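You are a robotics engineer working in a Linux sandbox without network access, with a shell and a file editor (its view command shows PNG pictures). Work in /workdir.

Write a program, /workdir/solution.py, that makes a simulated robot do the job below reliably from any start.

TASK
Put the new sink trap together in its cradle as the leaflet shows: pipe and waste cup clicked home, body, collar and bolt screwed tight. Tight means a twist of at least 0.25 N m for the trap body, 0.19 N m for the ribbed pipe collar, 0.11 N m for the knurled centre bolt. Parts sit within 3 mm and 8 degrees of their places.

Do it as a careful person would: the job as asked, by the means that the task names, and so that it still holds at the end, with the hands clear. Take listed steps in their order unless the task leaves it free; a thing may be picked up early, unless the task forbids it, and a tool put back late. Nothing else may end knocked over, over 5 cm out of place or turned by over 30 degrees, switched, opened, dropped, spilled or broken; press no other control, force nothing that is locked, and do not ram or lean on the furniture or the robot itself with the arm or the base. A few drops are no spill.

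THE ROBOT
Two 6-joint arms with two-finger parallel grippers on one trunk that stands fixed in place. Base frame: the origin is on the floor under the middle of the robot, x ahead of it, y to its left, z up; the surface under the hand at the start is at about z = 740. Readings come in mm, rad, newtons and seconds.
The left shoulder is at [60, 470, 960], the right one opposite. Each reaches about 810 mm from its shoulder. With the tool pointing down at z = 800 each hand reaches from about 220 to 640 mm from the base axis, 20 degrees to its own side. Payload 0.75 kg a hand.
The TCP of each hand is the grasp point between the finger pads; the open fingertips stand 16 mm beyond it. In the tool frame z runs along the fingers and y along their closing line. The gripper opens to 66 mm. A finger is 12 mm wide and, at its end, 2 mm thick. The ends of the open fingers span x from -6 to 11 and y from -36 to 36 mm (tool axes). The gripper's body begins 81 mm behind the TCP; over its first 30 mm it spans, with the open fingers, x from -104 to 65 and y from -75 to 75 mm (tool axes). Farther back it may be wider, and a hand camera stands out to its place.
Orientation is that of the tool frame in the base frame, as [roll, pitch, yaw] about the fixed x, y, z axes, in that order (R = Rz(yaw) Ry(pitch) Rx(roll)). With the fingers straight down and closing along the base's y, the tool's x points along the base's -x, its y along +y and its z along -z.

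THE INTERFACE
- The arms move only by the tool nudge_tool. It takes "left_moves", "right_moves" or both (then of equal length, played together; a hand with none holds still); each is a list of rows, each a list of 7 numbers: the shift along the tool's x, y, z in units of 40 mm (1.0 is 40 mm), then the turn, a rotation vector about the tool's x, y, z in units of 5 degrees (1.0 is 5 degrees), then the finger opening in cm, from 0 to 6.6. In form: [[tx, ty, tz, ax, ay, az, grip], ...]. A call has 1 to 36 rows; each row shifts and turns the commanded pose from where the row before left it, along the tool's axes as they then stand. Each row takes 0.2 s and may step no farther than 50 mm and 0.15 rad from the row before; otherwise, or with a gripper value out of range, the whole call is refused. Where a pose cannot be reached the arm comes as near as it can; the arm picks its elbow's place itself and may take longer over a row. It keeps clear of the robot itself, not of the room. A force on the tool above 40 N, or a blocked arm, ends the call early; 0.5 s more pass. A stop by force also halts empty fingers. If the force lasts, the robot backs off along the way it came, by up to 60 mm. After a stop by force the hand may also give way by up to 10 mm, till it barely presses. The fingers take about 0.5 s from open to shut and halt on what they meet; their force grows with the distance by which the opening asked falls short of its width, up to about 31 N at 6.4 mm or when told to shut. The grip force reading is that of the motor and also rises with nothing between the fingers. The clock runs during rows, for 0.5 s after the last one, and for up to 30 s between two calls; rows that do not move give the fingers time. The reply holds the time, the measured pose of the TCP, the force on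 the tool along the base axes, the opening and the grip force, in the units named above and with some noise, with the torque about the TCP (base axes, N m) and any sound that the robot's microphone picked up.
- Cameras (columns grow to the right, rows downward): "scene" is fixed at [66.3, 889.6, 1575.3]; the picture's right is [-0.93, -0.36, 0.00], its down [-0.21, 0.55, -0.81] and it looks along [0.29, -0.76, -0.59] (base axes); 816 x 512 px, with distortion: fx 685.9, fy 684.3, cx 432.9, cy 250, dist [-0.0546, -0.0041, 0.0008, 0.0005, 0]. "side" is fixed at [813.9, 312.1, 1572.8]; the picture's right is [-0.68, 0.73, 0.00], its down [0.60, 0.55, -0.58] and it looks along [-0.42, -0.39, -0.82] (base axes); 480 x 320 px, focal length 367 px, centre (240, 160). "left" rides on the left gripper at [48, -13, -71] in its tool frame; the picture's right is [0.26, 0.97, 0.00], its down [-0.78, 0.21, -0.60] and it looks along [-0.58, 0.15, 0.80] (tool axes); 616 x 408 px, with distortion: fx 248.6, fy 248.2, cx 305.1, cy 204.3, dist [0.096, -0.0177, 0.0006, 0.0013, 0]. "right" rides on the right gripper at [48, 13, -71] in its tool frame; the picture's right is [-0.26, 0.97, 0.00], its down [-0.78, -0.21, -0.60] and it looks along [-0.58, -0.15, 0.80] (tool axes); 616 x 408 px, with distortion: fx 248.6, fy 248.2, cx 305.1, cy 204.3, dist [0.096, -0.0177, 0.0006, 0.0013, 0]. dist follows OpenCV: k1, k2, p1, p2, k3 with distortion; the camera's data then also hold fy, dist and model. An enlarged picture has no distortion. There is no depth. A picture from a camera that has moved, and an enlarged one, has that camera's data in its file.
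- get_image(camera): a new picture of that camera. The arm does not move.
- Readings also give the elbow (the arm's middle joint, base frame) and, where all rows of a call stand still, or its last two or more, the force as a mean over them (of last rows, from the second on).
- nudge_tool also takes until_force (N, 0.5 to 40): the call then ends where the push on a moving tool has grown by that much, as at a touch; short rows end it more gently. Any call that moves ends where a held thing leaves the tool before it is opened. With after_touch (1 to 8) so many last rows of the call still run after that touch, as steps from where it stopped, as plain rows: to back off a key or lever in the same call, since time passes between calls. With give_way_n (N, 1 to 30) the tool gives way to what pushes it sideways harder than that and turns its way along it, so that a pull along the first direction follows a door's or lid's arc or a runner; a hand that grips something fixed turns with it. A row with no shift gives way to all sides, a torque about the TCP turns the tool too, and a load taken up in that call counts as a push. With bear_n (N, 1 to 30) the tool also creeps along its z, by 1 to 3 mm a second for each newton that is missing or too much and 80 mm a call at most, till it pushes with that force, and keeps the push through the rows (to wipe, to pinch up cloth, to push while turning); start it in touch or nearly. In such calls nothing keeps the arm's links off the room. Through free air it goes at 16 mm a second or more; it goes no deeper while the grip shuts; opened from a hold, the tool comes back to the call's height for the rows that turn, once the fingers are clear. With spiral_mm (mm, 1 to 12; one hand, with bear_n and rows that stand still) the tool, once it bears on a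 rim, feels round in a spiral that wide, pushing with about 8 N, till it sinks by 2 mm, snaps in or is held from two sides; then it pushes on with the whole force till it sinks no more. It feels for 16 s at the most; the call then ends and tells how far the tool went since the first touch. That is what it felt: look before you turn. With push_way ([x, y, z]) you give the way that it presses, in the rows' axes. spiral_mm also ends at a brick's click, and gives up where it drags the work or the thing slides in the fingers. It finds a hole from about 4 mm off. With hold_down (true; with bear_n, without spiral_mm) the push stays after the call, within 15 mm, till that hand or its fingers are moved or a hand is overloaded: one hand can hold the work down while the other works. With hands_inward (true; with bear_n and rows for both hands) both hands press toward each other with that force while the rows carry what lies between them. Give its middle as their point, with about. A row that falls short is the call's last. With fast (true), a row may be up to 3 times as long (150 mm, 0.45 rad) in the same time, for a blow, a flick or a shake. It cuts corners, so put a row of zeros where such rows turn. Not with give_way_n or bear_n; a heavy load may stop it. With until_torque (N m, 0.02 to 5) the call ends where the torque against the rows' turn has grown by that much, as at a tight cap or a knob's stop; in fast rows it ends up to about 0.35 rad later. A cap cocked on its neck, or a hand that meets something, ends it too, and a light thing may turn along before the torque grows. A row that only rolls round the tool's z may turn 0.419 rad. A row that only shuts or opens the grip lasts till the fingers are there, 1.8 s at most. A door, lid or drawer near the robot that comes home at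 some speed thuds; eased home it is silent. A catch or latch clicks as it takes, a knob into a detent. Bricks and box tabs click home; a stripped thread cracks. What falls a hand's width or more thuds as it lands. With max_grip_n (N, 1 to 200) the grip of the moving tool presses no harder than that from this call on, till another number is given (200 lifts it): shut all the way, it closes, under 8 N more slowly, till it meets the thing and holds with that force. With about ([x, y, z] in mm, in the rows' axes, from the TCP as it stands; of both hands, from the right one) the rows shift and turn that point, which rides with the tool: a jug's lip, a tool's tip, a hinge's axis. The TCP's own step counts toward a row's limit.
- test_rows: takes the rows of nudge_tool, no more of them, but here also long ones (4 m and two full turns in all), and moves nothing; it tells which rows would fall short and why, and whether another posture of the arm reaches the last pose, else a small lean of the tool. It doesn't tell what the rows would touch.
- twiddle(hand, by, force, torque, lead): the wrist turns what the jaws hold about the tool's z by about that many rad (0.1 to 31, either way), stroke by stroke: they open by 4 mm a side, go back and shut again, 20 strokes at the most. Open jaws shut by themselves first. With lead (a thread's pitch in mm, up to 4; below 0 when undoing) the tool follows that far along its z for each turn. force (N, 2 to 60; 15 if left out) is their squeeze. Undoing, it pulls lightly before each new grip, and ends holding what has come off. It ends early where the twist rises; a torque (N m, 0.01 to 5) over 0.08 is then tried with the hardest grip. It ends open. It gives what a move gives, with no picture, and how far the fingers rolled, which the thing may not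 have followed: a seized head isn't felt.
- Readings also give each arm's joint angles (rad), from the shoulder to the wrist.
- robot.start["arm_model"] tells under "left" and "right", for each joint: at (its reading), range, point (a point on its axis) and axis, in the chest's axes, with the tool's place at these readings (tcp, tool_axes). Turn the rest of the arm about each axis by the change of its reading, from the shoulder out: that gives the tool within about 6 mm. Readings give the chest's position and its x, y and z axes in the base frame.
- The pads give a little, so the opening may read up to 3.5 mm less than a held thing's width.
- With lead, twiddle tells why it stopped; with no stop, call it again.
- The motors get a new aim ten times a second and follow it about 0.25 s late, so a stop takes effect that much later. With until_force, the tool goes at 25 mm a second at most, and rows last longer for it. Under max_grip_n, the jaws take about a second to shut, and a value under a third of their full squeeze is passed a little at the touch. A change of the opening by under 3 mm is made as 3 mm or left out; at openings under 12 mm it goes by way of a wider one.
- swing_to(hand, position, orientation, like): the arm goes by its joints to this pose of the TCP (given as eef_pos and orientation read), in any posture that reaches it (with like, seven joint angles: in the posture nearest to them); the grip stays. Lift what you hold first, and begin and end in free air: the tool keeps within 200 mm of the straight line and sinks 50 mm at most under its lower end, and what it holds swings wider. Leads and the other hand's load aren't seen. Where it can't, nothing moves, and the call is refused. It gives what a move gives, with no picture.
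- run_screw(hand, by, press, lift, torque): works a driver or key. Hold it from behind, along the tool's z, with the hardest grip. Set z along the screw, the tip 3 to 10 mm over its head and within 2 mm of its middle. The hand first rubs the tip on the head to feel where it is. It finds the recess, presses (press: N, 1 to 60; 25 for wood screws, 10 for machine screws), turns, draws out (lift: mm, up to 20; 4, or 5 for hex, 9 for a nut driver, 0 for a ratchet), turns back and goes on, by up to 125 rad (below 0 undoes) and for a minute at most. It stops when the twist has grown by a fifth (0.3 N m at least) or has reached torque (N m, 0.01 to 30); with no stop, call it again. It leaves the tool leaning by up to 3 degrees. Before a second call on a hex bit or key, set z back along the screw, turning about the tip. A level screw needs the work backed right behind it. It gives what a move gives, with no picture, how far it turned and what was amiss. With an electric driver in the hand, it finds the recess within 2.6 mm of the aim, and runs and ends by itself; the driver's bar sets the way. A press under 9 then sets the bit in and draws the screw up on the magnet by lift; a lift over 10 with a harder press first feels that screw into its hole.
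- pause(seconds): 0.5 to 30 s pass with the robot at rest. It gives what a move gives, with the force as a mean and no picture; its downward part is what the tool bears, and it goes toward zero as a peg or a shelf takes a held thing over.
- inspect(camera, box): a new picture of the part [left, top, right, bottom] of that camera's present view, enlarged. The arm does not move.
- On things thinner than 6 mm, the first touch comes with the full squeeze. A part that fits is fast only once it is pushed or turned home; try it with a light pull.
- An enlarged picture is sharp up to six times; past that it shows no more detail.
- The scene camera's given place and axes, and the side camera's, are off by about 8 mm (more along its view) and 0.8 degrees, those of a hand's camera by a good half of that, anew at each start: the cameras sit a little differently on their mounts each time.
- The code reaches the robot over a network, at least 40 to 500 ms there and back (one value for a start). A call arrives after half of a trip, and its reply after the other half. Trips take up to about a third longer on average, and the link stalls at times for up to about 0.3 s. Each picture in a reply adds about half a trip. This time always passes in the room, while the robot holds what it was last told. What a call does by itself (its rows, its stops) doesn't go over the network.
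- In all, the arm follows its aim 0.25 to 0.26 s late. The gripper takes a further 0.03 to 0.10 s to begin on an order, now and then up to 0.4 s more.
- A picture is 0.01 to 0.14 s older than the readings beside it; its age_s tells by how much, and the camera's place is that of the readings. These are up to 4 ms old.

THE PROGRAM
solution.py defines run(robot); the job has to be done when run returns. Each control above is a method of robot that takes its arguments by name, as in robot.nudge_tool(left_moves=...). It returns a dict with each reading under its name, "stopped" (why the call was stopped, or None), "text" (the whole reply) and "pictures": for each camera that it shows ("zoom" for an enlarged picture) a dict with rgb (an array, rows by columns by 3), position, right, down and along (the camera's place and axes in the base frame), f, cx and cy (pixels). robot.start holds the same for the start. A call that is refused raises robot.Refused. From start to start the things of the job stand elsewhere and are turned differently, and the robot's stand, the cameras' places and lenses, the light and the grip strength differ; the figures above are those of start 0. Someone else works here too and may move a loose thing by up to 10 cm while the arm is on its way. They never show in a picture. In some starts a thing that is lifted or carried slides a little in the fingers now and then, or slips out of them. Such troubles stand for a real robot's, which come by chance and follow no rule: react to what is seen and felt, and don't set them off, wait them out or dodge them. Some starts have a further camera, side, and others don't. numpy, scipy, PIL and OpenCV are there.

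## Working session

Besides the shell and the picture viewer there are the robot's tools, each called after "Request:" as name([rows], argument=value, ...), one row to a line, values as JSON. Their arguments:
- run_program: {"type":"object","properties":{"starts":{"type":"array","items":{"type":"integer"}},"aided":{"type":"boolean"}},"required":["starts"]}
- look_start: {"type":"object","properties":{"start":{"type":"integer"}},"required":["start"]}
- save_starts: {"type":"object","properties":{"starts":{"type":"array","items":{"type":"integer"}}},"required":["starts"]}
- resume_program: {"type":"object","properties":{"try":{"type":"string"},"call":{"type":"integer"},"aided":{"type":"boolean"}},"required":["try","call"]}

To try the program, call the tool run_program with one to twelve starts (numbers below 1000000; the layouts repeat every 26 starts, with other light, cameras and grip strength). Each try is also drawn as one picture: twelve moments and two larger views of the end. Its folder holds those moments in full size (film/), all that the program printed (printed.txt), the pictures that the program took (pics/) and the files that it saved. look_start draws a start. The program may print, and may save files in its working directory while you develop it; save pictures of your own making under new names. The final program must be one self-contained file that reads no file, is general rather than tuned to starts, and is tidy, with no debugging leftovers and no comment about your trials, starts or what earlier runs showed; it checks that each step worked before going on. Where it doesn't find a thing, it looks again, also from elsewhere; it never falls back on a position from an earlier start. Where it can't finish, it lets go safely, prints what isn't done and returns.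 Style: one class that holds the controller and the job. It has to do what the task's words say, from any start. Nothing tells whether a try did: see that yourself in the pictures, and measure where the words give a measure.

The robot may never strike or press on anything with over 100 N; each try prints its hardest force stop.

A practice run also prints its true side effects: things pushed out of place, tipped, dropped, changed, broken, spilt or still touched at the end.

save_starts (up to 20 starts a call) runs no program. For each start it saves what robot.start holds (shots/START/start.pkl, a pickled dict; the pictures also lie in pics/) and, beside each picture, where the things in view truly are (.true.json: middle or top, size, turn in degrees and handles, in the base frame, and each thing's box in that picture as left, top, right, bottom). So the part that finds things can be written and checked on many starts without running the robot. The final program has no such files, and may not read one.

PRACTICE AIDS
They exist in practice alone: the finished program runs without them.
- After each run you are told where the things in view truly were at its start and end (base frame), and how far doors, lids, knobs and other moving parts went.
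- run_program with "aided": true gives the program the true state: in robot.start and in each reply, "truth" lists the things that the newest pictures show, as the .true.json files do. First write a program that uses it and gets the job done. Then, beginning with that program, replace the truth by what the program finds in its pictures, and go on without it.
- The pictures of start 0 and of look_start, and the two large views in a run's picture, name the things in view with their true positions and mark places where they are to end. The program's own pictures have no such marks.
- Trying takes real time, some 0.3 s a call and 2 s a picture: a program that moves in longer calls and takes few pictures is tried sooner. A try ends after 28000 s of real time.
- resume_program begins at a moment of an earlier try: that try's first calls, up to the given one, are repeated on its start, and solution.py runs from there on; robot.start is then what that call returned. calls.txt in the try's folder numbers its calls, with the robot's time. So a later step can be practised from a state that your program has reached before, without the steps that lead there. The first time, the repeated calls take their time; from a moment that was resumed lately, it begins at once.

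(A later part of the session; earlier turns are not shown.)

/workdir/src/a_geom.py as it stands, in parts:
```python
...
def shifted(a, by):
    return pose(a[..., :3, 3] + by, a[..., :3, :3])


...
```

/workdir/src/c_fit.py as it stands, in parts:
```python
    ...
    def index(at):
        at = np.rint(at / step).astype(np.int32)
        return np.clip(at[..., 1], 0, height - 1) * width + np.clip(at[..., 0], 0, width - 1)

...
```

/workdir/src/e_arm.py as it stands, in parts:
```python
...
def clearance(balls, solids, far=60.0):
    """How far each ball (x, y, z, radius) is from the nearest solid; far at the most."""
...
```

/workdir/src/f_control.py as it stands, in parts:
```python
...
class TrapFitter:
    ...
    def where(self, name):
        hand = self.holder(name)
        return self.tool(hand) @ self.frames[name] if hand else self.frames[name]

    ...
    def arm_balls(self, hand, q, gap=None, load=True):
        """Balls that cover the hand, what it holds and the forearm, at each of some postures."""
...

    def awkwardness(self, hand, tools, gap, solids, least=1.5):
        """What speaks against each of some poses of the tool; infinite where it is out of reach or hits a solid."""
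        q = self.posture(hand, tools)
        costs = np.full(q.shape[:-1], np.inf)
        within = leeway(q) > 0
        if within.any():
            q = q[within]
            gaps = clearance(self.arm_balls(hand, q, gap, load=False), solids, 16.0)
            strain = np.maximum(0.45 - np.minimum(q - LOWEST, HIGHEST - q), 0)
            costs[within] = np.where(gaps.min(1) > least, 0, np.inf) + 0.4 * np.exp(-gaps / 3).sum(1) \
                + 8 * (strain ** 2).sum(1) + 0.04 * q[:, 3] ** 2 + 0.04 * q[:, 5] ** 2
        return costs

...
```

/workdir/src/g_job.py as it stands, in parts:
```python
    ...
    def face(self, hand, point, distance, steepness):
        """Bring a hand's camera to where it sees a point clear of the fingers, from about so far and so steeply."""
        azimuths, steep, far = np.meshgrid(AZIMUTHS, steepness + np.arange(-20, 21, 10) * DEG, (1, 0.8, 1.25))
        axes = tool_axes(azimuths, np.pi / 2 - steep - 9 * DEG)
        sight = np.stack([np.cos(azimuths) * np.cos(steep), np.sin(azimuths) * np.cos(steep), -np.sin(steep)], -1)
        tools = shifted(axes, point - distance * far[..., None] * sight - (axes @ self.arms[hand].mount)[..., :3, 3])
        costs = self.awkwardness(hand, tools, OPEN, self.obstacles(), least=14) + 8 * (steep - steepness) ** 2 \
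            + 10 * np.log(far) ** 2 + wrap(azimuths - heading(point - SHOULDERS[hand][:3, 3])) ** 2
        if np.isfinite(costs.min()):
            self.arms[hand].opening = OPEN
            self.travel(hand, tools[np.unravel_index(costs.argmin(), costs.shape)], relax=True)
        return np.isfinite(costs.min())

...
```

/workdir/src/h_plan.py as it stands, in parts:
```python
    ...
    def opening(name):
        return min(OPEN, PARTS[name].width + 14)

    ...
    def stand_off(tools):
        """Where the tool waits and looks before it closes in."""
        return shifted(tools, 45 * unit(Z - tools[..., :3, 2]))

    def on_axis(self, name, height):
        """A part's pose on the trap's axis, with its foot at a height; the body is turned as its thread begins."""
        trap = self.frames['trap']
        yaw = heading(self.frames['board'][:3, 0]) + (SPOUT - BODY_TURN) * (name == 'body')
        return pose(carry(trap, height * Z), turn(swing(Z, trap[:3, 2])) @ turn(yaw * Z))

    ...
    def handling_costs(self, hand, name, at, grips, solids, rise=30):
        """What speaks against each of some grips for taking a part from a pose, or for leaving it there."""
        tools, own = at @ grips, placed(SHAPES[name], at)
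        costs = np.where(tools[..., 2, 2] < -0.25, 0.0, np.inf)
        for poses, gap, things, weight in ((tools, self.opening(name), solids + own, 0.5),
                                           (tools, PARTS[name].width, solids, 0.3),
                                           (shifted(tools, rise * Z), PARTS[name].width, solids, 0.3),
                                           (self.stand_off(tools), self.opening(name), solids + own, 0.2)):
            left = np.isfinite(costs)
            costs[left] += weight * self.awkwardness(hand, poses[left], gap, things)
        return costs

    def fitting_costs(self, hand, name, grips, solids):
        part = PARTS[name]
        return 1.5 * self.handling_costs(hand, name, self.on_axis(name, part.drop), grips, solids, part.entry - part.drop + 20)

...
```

```bash
cd /workdir; python - <<'E'
p='src/f_control.py'; s=open(p).read()
s=s.replace('''    def awkwardness(self, hand, tools, gap, solids, least=1.5):''','''    def awkwardness(self, hand, tools, gap, solids, least):''')
s=s.replace('''            gaps = clearance(self.arm_balls(hand, q, gap, load=False), solids, 16.0)
''','''            balls = self.arm_balls(hand, q, gap, load=False)
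            gaps = clearance(balls, solids, 26.0) - 0.2 * balls[..., 3] - least
''').replace("np.where(gaps.min(1) > least, 0, np.inf) + 0.4 * np.exp(-gaps / 3).sum(1)","np.where(gaps.min(1) > 0, 0, np.inf) + 0.05 * (np.exp(-gaps / 4) * (4 + balls[..., 3])).sum(1)")
open(p,'w').write(s)
p='src/g_job.py'; s=open(p).read()
s=s.replace("least=14","least=8")
open(p,'w').write(s)
p='src/h_plan.py'; s=open(p).read()
a=s.index("        for poses, gap, things, weight in"); b=s.index("        return costs\n\n    def fitting")
s=s[:a]+'''        for poses, gap, things, least, weight in ((tools, self.opening(name), solids + own, 0.5, 0.5),
                                                  (tools, PARTS[name].width, solids, -0.5, 0.3),
                                                  (shifted(tools, rise * Z), PARTS[name].width, solids, 0, 0.3),
                                                  (self.stand_off(tools), self.opening(name), solids + own, 2, 0.2)):
            left = np.isfinite(costs)
            costs[left] += weight * self.awkwardness(hand, poses[left], gap, things, least)
'''+s[b:]
s=s.replace("self.on_axis(name, part.drop), grips, solids, part.entry - part.drop + 20)","self.on_axis(name, part.drop + 1.5), grips, solids, part.entry - part.drop + 20)")
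open(p,'w').write(s)
E
cd dev; export OMP_NUM_THREADS=1 OPENBLAS_NUM_THREADS=1; (python t_plan.py 0 1 2 3 4 5 6 7 8 9 10 11 12 > /tmp/a.txt 2>&1 & python t_plan.py 13 14 15 16 17 18 19 20 21 22 23 24 25 > /tmp/b.txt 2>&1; wait); cat /tmp/a.txt /tmp/b.txt
```

```text
0 5s sea l 3.3 t30 | bod l 2.9 t-40 {r -6.3 t40 90} | pip l 2.4 t35 {l 0.8 t40 0} | was l 4.2 t40 | col r 2.7 t35 {r -5.9 t40 90} | cup l 3.3 t35 {r 1.2 t35 0} | gas r 3.3 t35 | fla r 3.6 t35 | bol l 4.4 t55 {r -6.1 t50 90} | sto r 2.6 t40
1 6s sea l 2.8 t25 | bod l 3.4 t25 {l -6.8 t35 97} | pip l 2.2 t30 {l 0.8 t35 0} | was l 2.8 t25 | col r 3.1 t45 {l -6.4 t35 97} | cup l 3.2 t30 {l 1.2 t30 0} | gas l 3.9 t35 | fla r 3.8 t45 | bol r 3.3 t45 {l -6.7 t45 97} | sto r 2.8 t45
2 6s sea l 3.3 t30 | bod l 2.7 t35 {r -6.3 t40 90} | pip l 2.4 t35 {l 0.8 t40 0} | was l 3.0 t35 | col r 2.7 t35 {r -5.9 t40 90} | cup l 3.4 t35 {r 1.2 t35 0} | gas r 3.3 t35 | fla r 3.9 t-40 | bol r 3.0 t45 {r -6.1 t50 90} | sto r 2.5 t40
3 6s sea l 3.3 t30 | bod l 2.7 t35 {r -6.3 t40 90} | pip l 2.5 t35 {l 0.8 t40 0} | was l 3.0 t35 | col r 2.8 t35 {r -5.9 t40 90} | cup r 3.4 t35 {r 1.2 t35 0} | gas r 3.3 t35 | fla r 3.7 t35 | bol NONE {r -6.1 t50 90} | sto r 2.5 t40
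4 7s sea l 2.5 t15 | bod l 2.5 t15 {l -6.9 t25 97} | pip l 2.2 t25 {r 0.8 t40 0} | was l 2.7 t15 | col l 2.6 t15 {l -6.5 t30 97} | cup r 3.5 t35 {l 1.2 t35 0} | gas r 3.3 t35 | fla r 3.7 t35 | bol l 1.9 t20 {l -6.8 t30 97} | sto r 2.9 t40
5 6s sea l 3.3 t30 | bod l 2.9 t-40 {r -6.3 t40 90} | pip l 2.7 t40 {l 0.8 t40 0} | was l 3.0 t35 | col r 2.7 t35 {r -5.9 t40 90} | cup r 3.3 t35 {r 1.2 t35 0} | gas r 3.3 t35 | fla r 3.7 t35 | bol r 2.2 t35 {r -6.1 t50 90} | sto r 2.5 t40
6 35s sea r 2.6 t20 | bod l 8.0 t-70 {r -6.9 t25 97} | pip l 3.9 t55 {r 0.8 t30 0} | was r 4.9 t45 | col r 2.4 t15 {r -6.5 t25 97} | cup r 3.1 t20 {r 1.2 t35 0} | gas r 2.7 t20 | fla r 3.4 t20 | bol r 1.9 t25 {r -6.8 t30 97} | sto NONE
7 8s sea r 2.5 t15 | bod r 3.1 t40 {r -7.0 t5 97} | pip l 2.8 t50 {r 0.8 t30 0} | was l 3.6 t45 | col r 2.4 t10 {r -6.5 t5 97} | cup r 3.0 t10 {r 1.2 t30 0} | gas r 2.6 t10 | fla r 3.1 t10 | bol r 3.5 t30 {r -6.9 t15 97} | sto r 2.1 t15
8 6s sea l 2.8 t25 | bod l 2.8 t-40 {l -6.8 t35 97} | pip l 2.3 t30 {l 0.8 t35 0} | was l 2.8 t25 | col r 2.9 t45 {l -6.4 t35 97} | cup r 3.7 t45 {l 1.2 t30 0} | gas l 3.9 t35 | fla r 3.9 t45 | bol r 2.4 t45 {l -6.7 t45 97} | sto r 3.2 t45
9 6s sea l 3.3 t30 | bod l 2.9 t-40 {r -6.3 t40 90} | pip l 2.4 t35 {l 0.8 t40 0} | was l 3.0 t35 | col l 2.6 t35 {r -5.9 t40 90} | cup r 3.3 t35 {r 1.2 t35 0} | gas r 3.3 t35 | fla r 3.5 t35 | bol l 3.0 t40 {r -6.1 t50 90} | sto r 2.8 t40
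10 6s sea l 2.5 t15 | bod l 2.4 t15 {l -6.9 t30 97} | pip l 2.2 t20 {l 0.8 t30 0} | was l 2.7 t15 | col l 2.5 t15 {l -6.5 t30 97} | cup l 3.1 t20 {l 1.2 t35 0} | gas l 3.1 t25 | fla r 4.6 t55 | bol r 4.1 t55 {l -6.8 t35 97} | sto l 2.9 t35
11 5s sea l 3.3 t30 | bod l 2.9 t-40 {r -6.3 t40 90} | pip l 2.4 t35 {l 0.8 t40 0} | was l 3.0 t35 | col l 2.7 t35 {r -5.9 t40 90} | cup r 3.3 t35 {r 1.2 t35 0} | gas r 3.3 t35 | fla r 3.9 t-40 | bol l 2.5 t40 {r -6.1 t50 90} | sto r 2.6 t40
12 6s sea l 2.5 t15 | bod l 2.5 t15 {l -6.9 t30 97} | pip l 2.6 t35 {l 0.8 t30 0} | was l 2.7 t15 | col l 2.6 t-30 {l -6.5 t30 97} | cup l 3.0 t20 {l 1.2 t35 0} | gas l 3.1 t25 | fla r 4.6 t55 | bol l 2.0 t25 {l -6.8 t35 97} | sto r 3.7 t55
13 6s sea l 2.5 t15 | bod l 2.4 t15 {l -6.9 t30 97} | pip l 2.4 t35 {l 0.8 t30 0} | was l 2.7 t15 | col r 4.1 t50 {l -6.5 t30 97} | cup l 3.0 t20 {l 1.2 t35 0} | gas l 3.1 t25 | fla r 4.6 t55 | bol r 3.6 t55 {l -6.8 t35 97} | sto r 3.5 t55
14 6s sea r 3.1 t30 | bod l 3.5 t-50 {r -6.9 t35 97} | pip l 2.7 t50 {r 0.8 t35 0} | was l 3.4 t45 | col r 2.5 t25 {r -6.5 t35 97} | cup l 3.7 t50 {r 1.2 t30 0} | gas r 2.9 t25 | fla r 3.6 t25 | bol r 2.3 t35 {r -6.7 t40 97} | sto r 2.3 t30
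15 6s sea l 3.3 t30 | bod l 2.7 t35 {r -6.3 t40 90} | pip l 2.4 t35 {l 0.8 t40 0} | was l 3.0 t35 | col r 2.7 t35 {r -5.9 t40 90} | cup l 3.4 t35 {r 1.2 t35 0} | gas r 3.3 t35 | fla r 3.7 t35 | bol r 2.6 t35 {r -6.1 t50 90} | sto r 2.5 t40
16 6s sea l 3.4 t30 | bod l 3.8 t-30 {r -6.3 t40 90} | pip l 2.4 t35 {l 0.8 t40 0} | was l 3.0 t35 | col l 2.7 t35 {r -5.9 t40 90} | cup r 3.3 t35 {r 1.2 t35 0} | gas r 3.3 t35 | fla r 3.8 t35 | bol r 2.3 t35 {r -6.1 t50 90} | sto r 2.6 t40
17 9s sea r 2.4 t10 | bod r 4.9 t50 {r -7.0 t0 97} | pip r 2.4 t35 {r 0.8 t25 0} | was r 3.2 t30 | col r 2.3 t5 {r -6.5 t0 97} | cup r 3.1 t20 {r 1.2 t30 0} | gas r 2.6 t5 | fla r 3.1 t5 | bol r 5.7 t45 {r -6.9 t5 97} | sto r 2.1 t5
18 6s sea l 2.5 t15 | bod l 2.7 t-30 {l -6.9 t30 97} | pip l 2.2 t20 {l 0.8 t30 0} | was l 2.7 t15 | col l 2.6 t20 {l -6.5 t30 97} | cup l 3.1 t20 {l 1.2 t35 0} | gas l 3.1 t25 | fla r 4.6 t55 | bol r 3.2 t55 {l -6.8 t35 97} | sto r 3.5 t55
19 10s sea l 2.5 t15 | bod l 2.4 t15 {l -6.9 t30 97} | pip l 2.5 t35 {l 0.8 t30 0} | was l 2.7 t15 | col l 2.4 t20 {l -6.5 t30 97} | cup r 4.3 t55 {l 1.2 t35 0} | gas l 3.1 t25 | fla r 4.6 t55 | bol r 6.0 t65 {l -6.8 t35 97} | sto r 4.2 t55
20 11s sea l 2.8 t25 | bod l 2.6 t25 {l -6.8 t35 97} | pip l 2.2 t30 {l 0.8 t35 0} | was l 2.8 t25 | col l 2.6 t25 {l -6.4 t35 97} | cup l 3.2 t30 {l 1.2 t30 0} | gas l 3.9 t35 | fla r 3.9 t45 | bol r 8.4 t55 {l -6.7 t45 97} | sto r 2.8 t45
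21 6s sea r 3.1 t30 | bod l 3.4 t50 {r -6.9 t35 97} | pip l 2.7 t50 {r 0.8 t35 0} | was l 3.4 t45 | col r 2.5 t25 {r -6.5 t35 97} | cup r 3.2 t25 {r 1.2 t30 0} | gas r 2.9 t25 | fla r 3.6 t25 | bol r 2.6 t35 {r -6.7 t40 97} | sto r 2.3 t30
22 7s sea l 3.3 t30 | bod l 2.7 t35 {r -6.3 t40 90} | pip l 2.4 t35 {l 0.8 t40 0} | was l 3.0 t35 | col l 2.7 t35 {r -5.9 t40 90} | cup r 3.4 t35 {r 1.2 t35 0} | gas r 3.3 t35 | fla r 3.6 t35 | bol r 2.3 t35 {r -6.1 t50 90} | sto r 2.7 t40
23 6s sea l 2.8 t25 | bod l 2.8 t-30 {l -6.8 t35 97} | pip l 2.3 t30 {l 0.8 t35 0} | was l 2.8 t25 | col l 2.6 t25 {l -6.4 t35 97} | cup r 3.6 t50 {l 1.2 t30 0} | gas l 3.9 t35 | fla r 3.9 t45 | bol l 3.1 t50 {l -6.7 t45 97} | sto r 2.8 t45
24 6s sea r 2.6 t20 | bod l 4.5 t-60 {r -6.9 t25 97} | pip l 3.8 t60 {r 0.8 t30 0} | was r 4.9 t45 | col r 2.3 t15 {r -6.5 t25 97} | cup r 3.0 t20 {r 1.2 t35 0} | gas r 2.7 t20 | fla r 3.3 t20 | bol r 2.7 t40 {r -6.8 t30 97} | sto r 2.3 t25
25 8s sea l 2.4 t10 | bod l 2.2 t5 {l -7.0 t10 97} | pip l 2.1 t10 {l 0.8 t30 0} | was l 2.8 t10 | col r 3.1 t45 {l -6.5 t10 97} | cup l 3.1 t15 {l 1.2 t30 0} | gas l 2.8 t25 | fla r 4.0 t45 | bol r 2.5 t50 {l -6.9 t20 97} | sto r 2.9 t50
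```

```bash
cd /workdir; ls; ls src dev old; wc -l src/* dev/*.py; ls runs | tail -20
```

```text
dev
old
pics
runs
shots
solution.py
src
start0
dev:
__pycache__
bundle.py
common.py
kin.py
kin_1.pkl
kin_10.pkl
kin_15.pkl
kin_5.pkl
lab.py
last.sh
shapes0.py
sheet.py
state_body0.pkl
state_body1.pkl
state_body2.pkl
state_body3.pkl
state_body4.pkl
state_collar0.pkl
state_collar1.pkl
state_collar2.pkl
state_cup0.pkl
state_cup1.pkl
state_cup2.pkl
state_flange0.pkl
state_flange1.pkl
state_gasket0.pkl
state_gasket1.pkl
state_pipe0.pkl
state_pipe1.pkl
state_pipe2.pkl
state_seal0.pkl
state_seal1.pkl
state_seal2.pkl
state_seal3.pkl
state_seal4.pkl
state_washer0.pkl
state_washer1.pkl
state_washer2.pkl
t.py
t_finger.py
t_k.py
t_kin0.py
t_kin1.py
t_kin2.py
t_kin3.py
t_kin4.py
t_parts.py
t_plan.py
t_scan.py

old:
lab1.py
src1

src:
a_geom.py
b_vision.py
c_fit.py
d_parts.py
e_arm.py
f_control.py
g_job.py
h_plan.py
   98 src/a_geom.py
  248 src/b_vision.py
  183 src/c_fit.py
   80 src/d_parts.py
  120 src/e_arm.py
  369 src/f_control.py
  107 src/g_job.py
  114 src/h_plan.py
   38 dev/bundle.py
   27 dev/common.py
   76 dev/kin.py
   35 dev/lab.py
   39 dev/shapes0.py
   11 dev/sheet.py
    5 dev/t.py
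   35 dev/t_finger.py
    7 dev/t_k.py
   38 dev/t_kin0.py
   36 dev/t_kin1.py
   20 dev/t_kin2.py
   16 dev/t_kin3.py
   35 dev/t_kin4.py
   17 dev/t_parts.py
   29 dev/t_plan.py
   26 dev/t_scan.py
 1809 total
044_start0
044_start1
044_start11
044_start12
044_start2
044_start23
044_start3
044_start4
044_start6
044_start7
044_start8
044_start9
045_start0
045_start11
045_start17
045_start23
045_start4
045_start6
045_start8
045_start9
```

```bash
cd /workdir; cat src/a_geom.py src/b_vision.py
```

```text
import itertools
from types import SimpleNamespace as Record

import cv2
import numpy as np
from scipy.spatial.transform import Rotation

DEG = np.pi / 180
X, Y, Z = np.eye(3)
SQUARE = np.array([(1, 1, 0), (-1, 1, 0), (-1, -1, 0), (1, -1, 0)])


# ---------------------------------------------------------------- poses (4 x 4 matrices, or arrays of them)

def turn(vector):
    """Rotation matrix of a rotation vector."""
    vector = np.asarray(vector, float)
    return Rotation.from_rotvec(vector.reshape(-1, 3)).as_matrix().reshape(vector.shape + (3,))


def turn_vector(matrix):
    return Rotation.from_matrix(matrix[:3, :3]).as_rotvec()


def pose(place=(0, 0, 0), axes=np.eye(3)):
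    place = np.asarray(place, float)
    result = np.zeros(np.broadcast_shapes(place.shape[:-1], axes.shape[:-2]) + (4, 4))
    result[..., :3, :3], result[..., :3, 3], result[..., 3, 3] = axes, place, 1
    return result


def spun(axis, angles):
    """Poses that turn about an axis through the origin."""
    return pose(axes=turn(np.multiply.outer(angles, axis)))


def inverse(a):
    return np.linalg.inv(a)


def carry(a, points):
    return np.asarray(points, float) @ a[:3, :3].T + a[:3, 3]


def shifted(a, by):
    return pose(a[..., :3, 3] + by, a[..., :3, :3])


def turned(a, vector, about):
    return pose(about, turn(vector)) @ shifted(a, -about)


def norm(v):
    return np.sqrt((np.asarray(v) ** 2).sum(-1))


def unit(v):
    return v / np.maximum(norm(v), 1e-9)[..., None]


def wrap(angle):
    return (angle + np.pi) % (2 * np.pi) - np.pi


def swing(a, b):
    """The shortest turn that takes the direction a to the direction b."""
    axis = np.cross(a, b)
    if norm(axis) < 1e-9 and a @ b < 0:
        return np.pi * unit(np.cross(a, X if abs(a[0]) < 0.7 else Y))
    return unit(axis) * np.arctan2(norm(axis), a @ b)


def heading(v):
    return np.arctan2(v[..., 1], v[..., 0])


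def lean(a):
    """The angle between a pose's z axis and the vertical."""
    return np.arccos(np.clip(a[..., 2, 2], -1, 1))


def difference(a, b):
    """The shift and the turn that lead from the pose a to the pose b."""
    return np.r_[b[:3, 3] - a[:3, 3], turn_vector(b[:3, :3] @ a[:3, :3].T)]


def straight(a, b, step):
    """Poses on the straight way from a to b, a step (mm) or a quarter of as many degrees apart."""
    change = difference(a, b)
    count = int(max(norm(change[:3]), norm(change[3:]) / DEG * 4) / step) + 1
    share = np.arange(1, count + 1)[:, None] / count
    return pose(a[:3, 3] + share * change[:3], turn(share * change[3:]) @ a[:3, :3])


def leverage(frame, about):
    """The shift and turn at a point that come of a small shift and turn of a frame along its own axes."""
    axes = frame[:3, :3]
    return np.block([[axes, np.cross(axes.T, about - frame[:3, 3]).T], [np.zeros((3, 3)), axes]])


# ---------------------------------------------------------------- solids and their outlines

def lathe(section, colour, at=np.eye(4)):
    """A solid of revolution. The section runs counter-clockwise through (radius, height, marks);
    'c' marks a crease that shows as an edge, 'x' a face after it whose outline is not to be trusted."""
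    corners = np.array([c[:2] for c in section], float)
    marks = [c[2] if len(c) > 2 else '' for c in section]
    sides = np.roll(corners, -1, 0) - corners
    middle = np.array([0, (corners[:, 1].min() + corners[:, 1].max()) / 2])
    return Record(corners=corners, sides=sides, normals=unit(sides[:, ::-1] * (1, -1)), planes=None,
                  crease=np.array(['c' in m for m in marks]), plain=np.array(['x' not in m for m in marks]),
                  middle=middle[1] * Z, radius=norm(corners - middle).max(), at=at, colour=colour, hides=True)


def prism(bottom, top, colour, skip=(), hides=True):
    """A convex solid between two polygons; skip names the edges ('bottom', 'top', 'side') that don't show."""
    bottom, top = np.array(bottom, float), np.array(top, float)
    n, middle = len(bottom), (bottom.mean(0) + top.mean(0)) / 2
    faces = [(bottom[i], bottom[(i + 1) % n], top[i]) for i in range(n)] + [bottom[:3], top[:3]]
    normals = unit(np.array([np.cross(b - a, c - a) for a, b, c in faces]))
    normals *= np.sign([normal @ (face[0] - middle) for normal, face in zip(normals, faces)])[:, None]
    edges = [edge for i in range(n) for name, *edge in (('bottom', bottom[i], bottom[(i + 1) % n], i, n),
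                                                        ('top', top[i], top[(i + 1) % n], i, n + 1),
                                                        ('side', bottom[i], top[i], i, (i - 1) % n))
             if name not in skip]
    return Record(normals=normals, planes=np.array([normal @ face[0] for normal, face in zip(normals, faces)]),
                  edges=edges, middle=middle, radius=norm(np.r_[bottom, top] - middle).max(),
                  at=np.eye(4), colour=colour, hides=hides)


def subdivide(counts):
    """For lines cut into so many pieces each: every piece's line and the share of it at its middle."""
    which = np.repeat(np.arange(len(counts)), counts)
    return which, (np.arange(len(which)) - (np.cumsum(counts) - counts)[which] + 0.5) / counts[which]


def prism_outline(solid, eye, spacing):
    """Points, tangents and outward normals of a prism's contour, in its own frame, and that they are contour."""
    if not solid.edges:
        return np.zeros((0, 10))
    a, b, first, second = map(np.array, zip(*solid.edges))
    facing = solid.normals @ eye > solid.planes
    i, share = subdivide((norm(b - a) / spacing + 2).astype(int) * (facing[first] != facing[second]))
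    return np.c_[a[i] + share[:, None] * (b - a)[i], unit(b - a)[i],
                 unit(solid.normals[first] + solid.normals[second])[i], np.ones(len(i))]


def lathe_outline(solid, eye, spacing):
    """Points, tangents and outward normals of a lathe's edges, in its own frame, and whether they are contour."""
    away, bearing = np.hypot(*eye[:2]) + 1e-6, heading(eye)
    r, z = solid.corners.T
    after, before = solid.normals, np.roll(solid.normals, 1, 0)
    shown = (r > 0) & (solid.crease | (solid.plain & np.roll(solid.plain, 1)))
    i, share = subdivide((2 * np.pi * r / spacing + 6).astype(int) * shown)
    angle = 2 * np.pi * share
    front = [n[i, 0] * (away * np.cos(angle) - r[i]) + n[i, 1] * (eye[2] - z[i]) > 0 for n in (before, after)]
    contour = (front[0] != front[1]) & (before[:, 0] * after[:, 1] > before[:, 1] * after[:, 0])[i]
    keep = contour | (front[0] & front[1] & solid.crease[i])
    i, angle, contour = i[keep], angle[keep] + bearing, contour[keep]
    c, s, out = np.cos(angle), np.sin(angle), unit(before + after)[i]
    rows = [np.stack([r[i] * c, r[i] * s, z[i], -s, c, 0 * c, out[:, 0] * c, out[:, 0] * s, out[:, 1], contour], 1)]
    cosine = (r - after[:, 1] * (eye[2] - z) / np.maximum(after[:, 0], 0.05)) / away
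    shown = solid.plain & (after[:, 0] > 0.05) & (np.abs(cosine) < 1)
    i, share = subdivide((norm(solid.sides) / spacing + 0.5).astype(int) * shown)
    flat = np.stack([solid.corners[i] + share[:, None] * solid.sides[i], unit(solid.sides)[i], after[i]], 1)
    for side in (1, -1):
        angle = bearing + side * np.arccos(cosine[i])[:, None]
        vectors = np.stack([flat[..., 0] * np.cos(angle), flat[..., 0] * np.sin(angle), flat[..., 1]], -1)
        rows.append(np.c_[vectors.reshape(-1, 9), np.ones(len(i))])
    return np.concatenate(rows)


def blocked(solid, points, eye):
    """Which of the points the solid hides from the eye, all in the solid's frame."""
    rays = eye - points
    with np.errstate(divide='ignore', invalid='ignore'):
        if solid.planes is not None:
            slope = rays @ solid.normals.T
            cut = (solid.planes - points @ solid.normals.T) / slope
            enter = np.where(slope < 0, cut, 0).max(1, initial=0)
            return enter < np.where(slope > 0, cut, 1).min(1, initial=1)
        rise = np.where(np.abs(solid.sides[:, 1]) < 1e-3, 1e-3, solid.sides[:, 1])
        taper, height = solid.sides[:, 0] / rise, points[:, 2:] - solid.corners[:, 1]
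        r, growth = solid.corners[:, 0] + taper * height, taper * rays[:, 2:]
        a = (rays[:, :2] ** 2).sum(1)[:, None] - growth ** 2
        b = (rays[:, :2] * points[:, :2]).sum(1)[:, None] - r * growth
        root = np.sqrt(b * b - a * ((points[:, :2] ** 2).sum(1)[:, None] - r * r))
        hit = np.zeros(len(points), bool)
        for t in ((root - b) / a, (-root - b) / a):
            share = (height + t * rays[:, 2:]) / rise
            hit |= ((t > 0) & (t < 1) & (share >= 0) & (share <= 1)).any(1)
    return hit


def in_sight(points, eye, solids):
    """Which of the points none of the solids hides from the eye."""
    free = np.ones(len(points), bool)
    if len(solids) and len(points):
        middles = np.array([carry(solid.at, solid.middle) for solid in solids]) - eye
        radii = np.array([solid.radius for solid in solids])
        radii *= [solid.hides for solid in solids]
        along = unit(points - eye) @ middles.T
        near = ((middles ** 2).sum(1) - along ** 2 < radii ** 2) & (along - radii < norm(points - eye)[:, None])
        for k in np.flatnonzero(near.any(0)):
            chosen, back = near[:, k] & free, inverse(solids[k].at)
            free[chosen] = ~blocked(solids[k], carry(back, points[chosen]), carry(back, eye))
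    return free


def placed(solids, at):
    """Copies of the solids, moved by a pose."""
    return [Record(**{**vars(solid), 'at': at @ solid.at}) for solid in solids]


def outline(solids, view, apart, others=(), border=3):
    """The edge points, so many pixels or mm apart, that the view should show of the solids, with the others in the way."""
    eye, rows = view.pose[:3, 3], []
    for solid in solids:
        spacing = apart * max(0.6, pixel_size(view, carry(solid.at, solid.middle)))
        part = (lathe_outline if solid.planes is None else prism_outline)(solid, carry(inverse(solid.at), eye), spacing)
        vectors = (part[:, :9].reshape(-1, 3) @ solid.at[:3, :3].T).reshape(-1, 9)
        vectors[:, :3] += solid.at[:3, 3]
        rows.append(np.c_[vectors, part[:, 9], np.full(len(part), solid.colour)])
    rows = np.concatenate(rows)
    rows = rows[in_sight(rows[:, :3] + 0.1 * rows[:, 6:9], eye, solids)]
    whole = len(rows)
    rows = rows[in_picture(view, rows[:, :3], border)]
    rows = rows[in_sight(rows[:, :3] + 0.7 * rows[:, 6:9], eye, others)]
    points = rows[:, :3]
    pixels, ahead, outside = project(view, np.array([points, points + 0.1 * rows[:, 3:6], points + 0.1 * rows[:, 6:9]]))
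    across = unit(ahead - pixels)[:, ::-1] * (1, -1)
    across *= np.where(((outside - pixels) * across).sum(1) < 0, -1, 1)[:, None]
    return Record(points=points, pixels=pixels, across=across, contour=rows[:, 9] > 0,
                  colours=rows[:, 10].astype(int), whole=whole)


# ---------------------------------------------------------------- pictures

WHITE, STEEL, RED, BLUE, BLACK, BRASS, TEAL, CHROME = range(8)


def white_balance(picture):
    """Gains that make the pale things in a picture neutral."""
    rgb = np.asarray(picture['rgb'])[..., :3].reshape(-1, 3)
    darkest = rgb.min(1)
    return (200 / np.maximum(np.median(rgb[darkest >= np.percentile(darkest, 80)], 0), 60)).astype(np.float32)


def make_view(picture, gains):
    axes = Rotation.from_matrix(np.c_[picture['right'], picture['down'], picture['along']]).as_matrix()
    given = pose(picture['position'], axes)
    lens = np.zeros(5) if picture.get('dist') is None else np.asarray(picture['dist'], float)
    return Record(given=given, pose=given, focal=np.array([picture['f'], picture.get('fy') or picture['f']]),
                  centre=np.array([picture['cx'], picture['cy']]) - 0.5, lens=lens,
                  rgb=np.asarray(picture['rgb'])[..., :3] * gains, cache={},
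                  size=np.array(np.shape(picture['rgb'])[1::-1]))


def project(view, points):
    local = carry(inverse(view.pose), points)
    flat = np.clip(local[..., :2] / np.maximum(local[..., 2:], 1e-3), -20, 20)
    if view.lens.any():
        k1, k2, p1, p2, k3 = view.lens
        x, y = flat[..., 0], flat[..., 1]
        r2 = np.minimum(x * x + y * y, 3.0)
        gain = 1 + r2 * (k1 + r2 * (k2 + r2 * k3))
        flat = np.stack([x * gain + 2 * p1 * x * y + p2 * (r2 + 2 * x * x),
                         y * gain + p1 * (r2 + 2 * y * y) + 2 * p2 * x * y], -1)
    return flat * view.focal + view.centre


def in_picture(view, points, border=0):
    pixels = project(view, points)
    ahead = (points - view.pose[:3, 3]) @ view.pose[:3, 2] > 10
    return ahead & (pixels > border).all(-1) & (pixels < view.size - 1 - border).all(-1)


def ground(view, pixels, height):
    """Where the lines of sight through the pixels meet a level plane."""
    camera = np.array([[view.focal[0], 0, view.centre[0]], [0, view.focal[1], view.centre[1]], [0, 0, 1]])
    flat = cv2.undistortPoints(np.asarray(pixels, float).reshape(-1, 1, 2), camera, view.lens)[:, 0]
    rays = np.c_[flat, np.ones(len(flat))] @ view.pose[:3, :3].T
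    return view.pose[:3, 3] + rays * ((height - view.pose[2, 3]) / np.minimum(rays[:, 2:], -1e-3))


def likeness(rgb, colour):
    """How well, from 0 to 1, the pixels suit a material."""
    r, g, b = np.moveaxis(np.log(rgb + 12), -1, 0)
    light, cool = (r + g + b) / 3, (g + b) / 2 - r
    if colour in (WHITE, STEEL):
        fit = np.minimum((0.42 - np.abs(cool)) / 0.2, (light - (3.9 if colour == WHITE else 3.6)) / 0.5)
    elif colour == RED:
        fit = (r - np.maximum(g, b) - 0.15) / 0.3
    elif colour == BLUE:
        fit = (b - np.maximum(g, r) - 0.2) / 0.25
    elif colour == BLACK:
        fit = np.minimum((0.3 - cool) / 0.15, (4.6 - light) / 0.4)
    elif colour == BRASS:
        fit = ((r + g) / 2 - b - 0.15) / 0.3
    elif colour == TEAL:
        fit = np.minimum((cool - 0.15) / 0.15, (0.35 - np.abs(b - g)) / 0.1)
    else:
        fit = np.ones_like(light)
    return np.clip(fit, 0, 1)


def smoothed(view, blur):
    key = round(np.log2(blur) * 2)
    if key not in view.cache:
        view.cache[key] = cv2.GaussianBlur(view.rgb, (0, 0), 2 ** (key / 2))
    return view.cache[key]


def sample(image, pixels):
    return cv2.remap(image, pixels.astype(np.float32), None, cv2.INTER_LINEAR, borderMode=cv2.BORDER_REPLICATE)


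def edge_strength(view, edges, step, reach):
    """The strength, from 0 to 1, of a suitable edge at each step along each point's normal, and its raw slope."""
    image = smoothed(view, max(0.5, 0.6 * step))
    offsets = step * np.arange(-reach - 4, reach + 2)
    line = edges.pixels[:, None] + offsets[:, None] * edges.across[:, None]
    sideways = step * edges.across[:, None, ::-1] * (1, -1)
    strips = [sample(image, line + k * sideways) for k in (-1.2, 0, 1.2)]
    rgb = sum(strips) / 3
    tone = np.sqrt(rgb + 8)
    slope = norm(tone[:, 5:] - tone[:, 3:-2])
    stray = norm(np.sqrt(strips[0] + 8) - np.sqrt(strips[2] + 8))[:, 4:-1]
    strength = np.maximum(slope - 0.6 * stray, 0) ** 2
    strength = strength / (strength + 0.5 ** 2)
    for colour in set(edges.colours):
        chosen = (edges.colours == colour) & edges.contour
        inside = likeness(rgb[chosen], colour)
        strength[chosen] *= 0.15 + 0.85 * np.maximum(inside[:, :-5], inside[:, 2:-3])
    return strength, norm(rgb[:, 5:] - rgb[:, 3:-2])


def motion(view, edges, about):
    """Pixels that each edge point moves for a shift and a turn of its solid about a point."""
    flow = np.stack([project(view, edges.points + 0.01 * axis) - edges.pixels for axis in (X, Y, Z)], -1) / 0.01
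    return np.concatenate([flow, np.cross((edges.points - about)[:, None], flow)], -1)


def pixel_size(view, point):
    """The width of a pixel at the point, in mm."""
    return norm(point - view.pose[:3, 3]) / view.focal[0]
```

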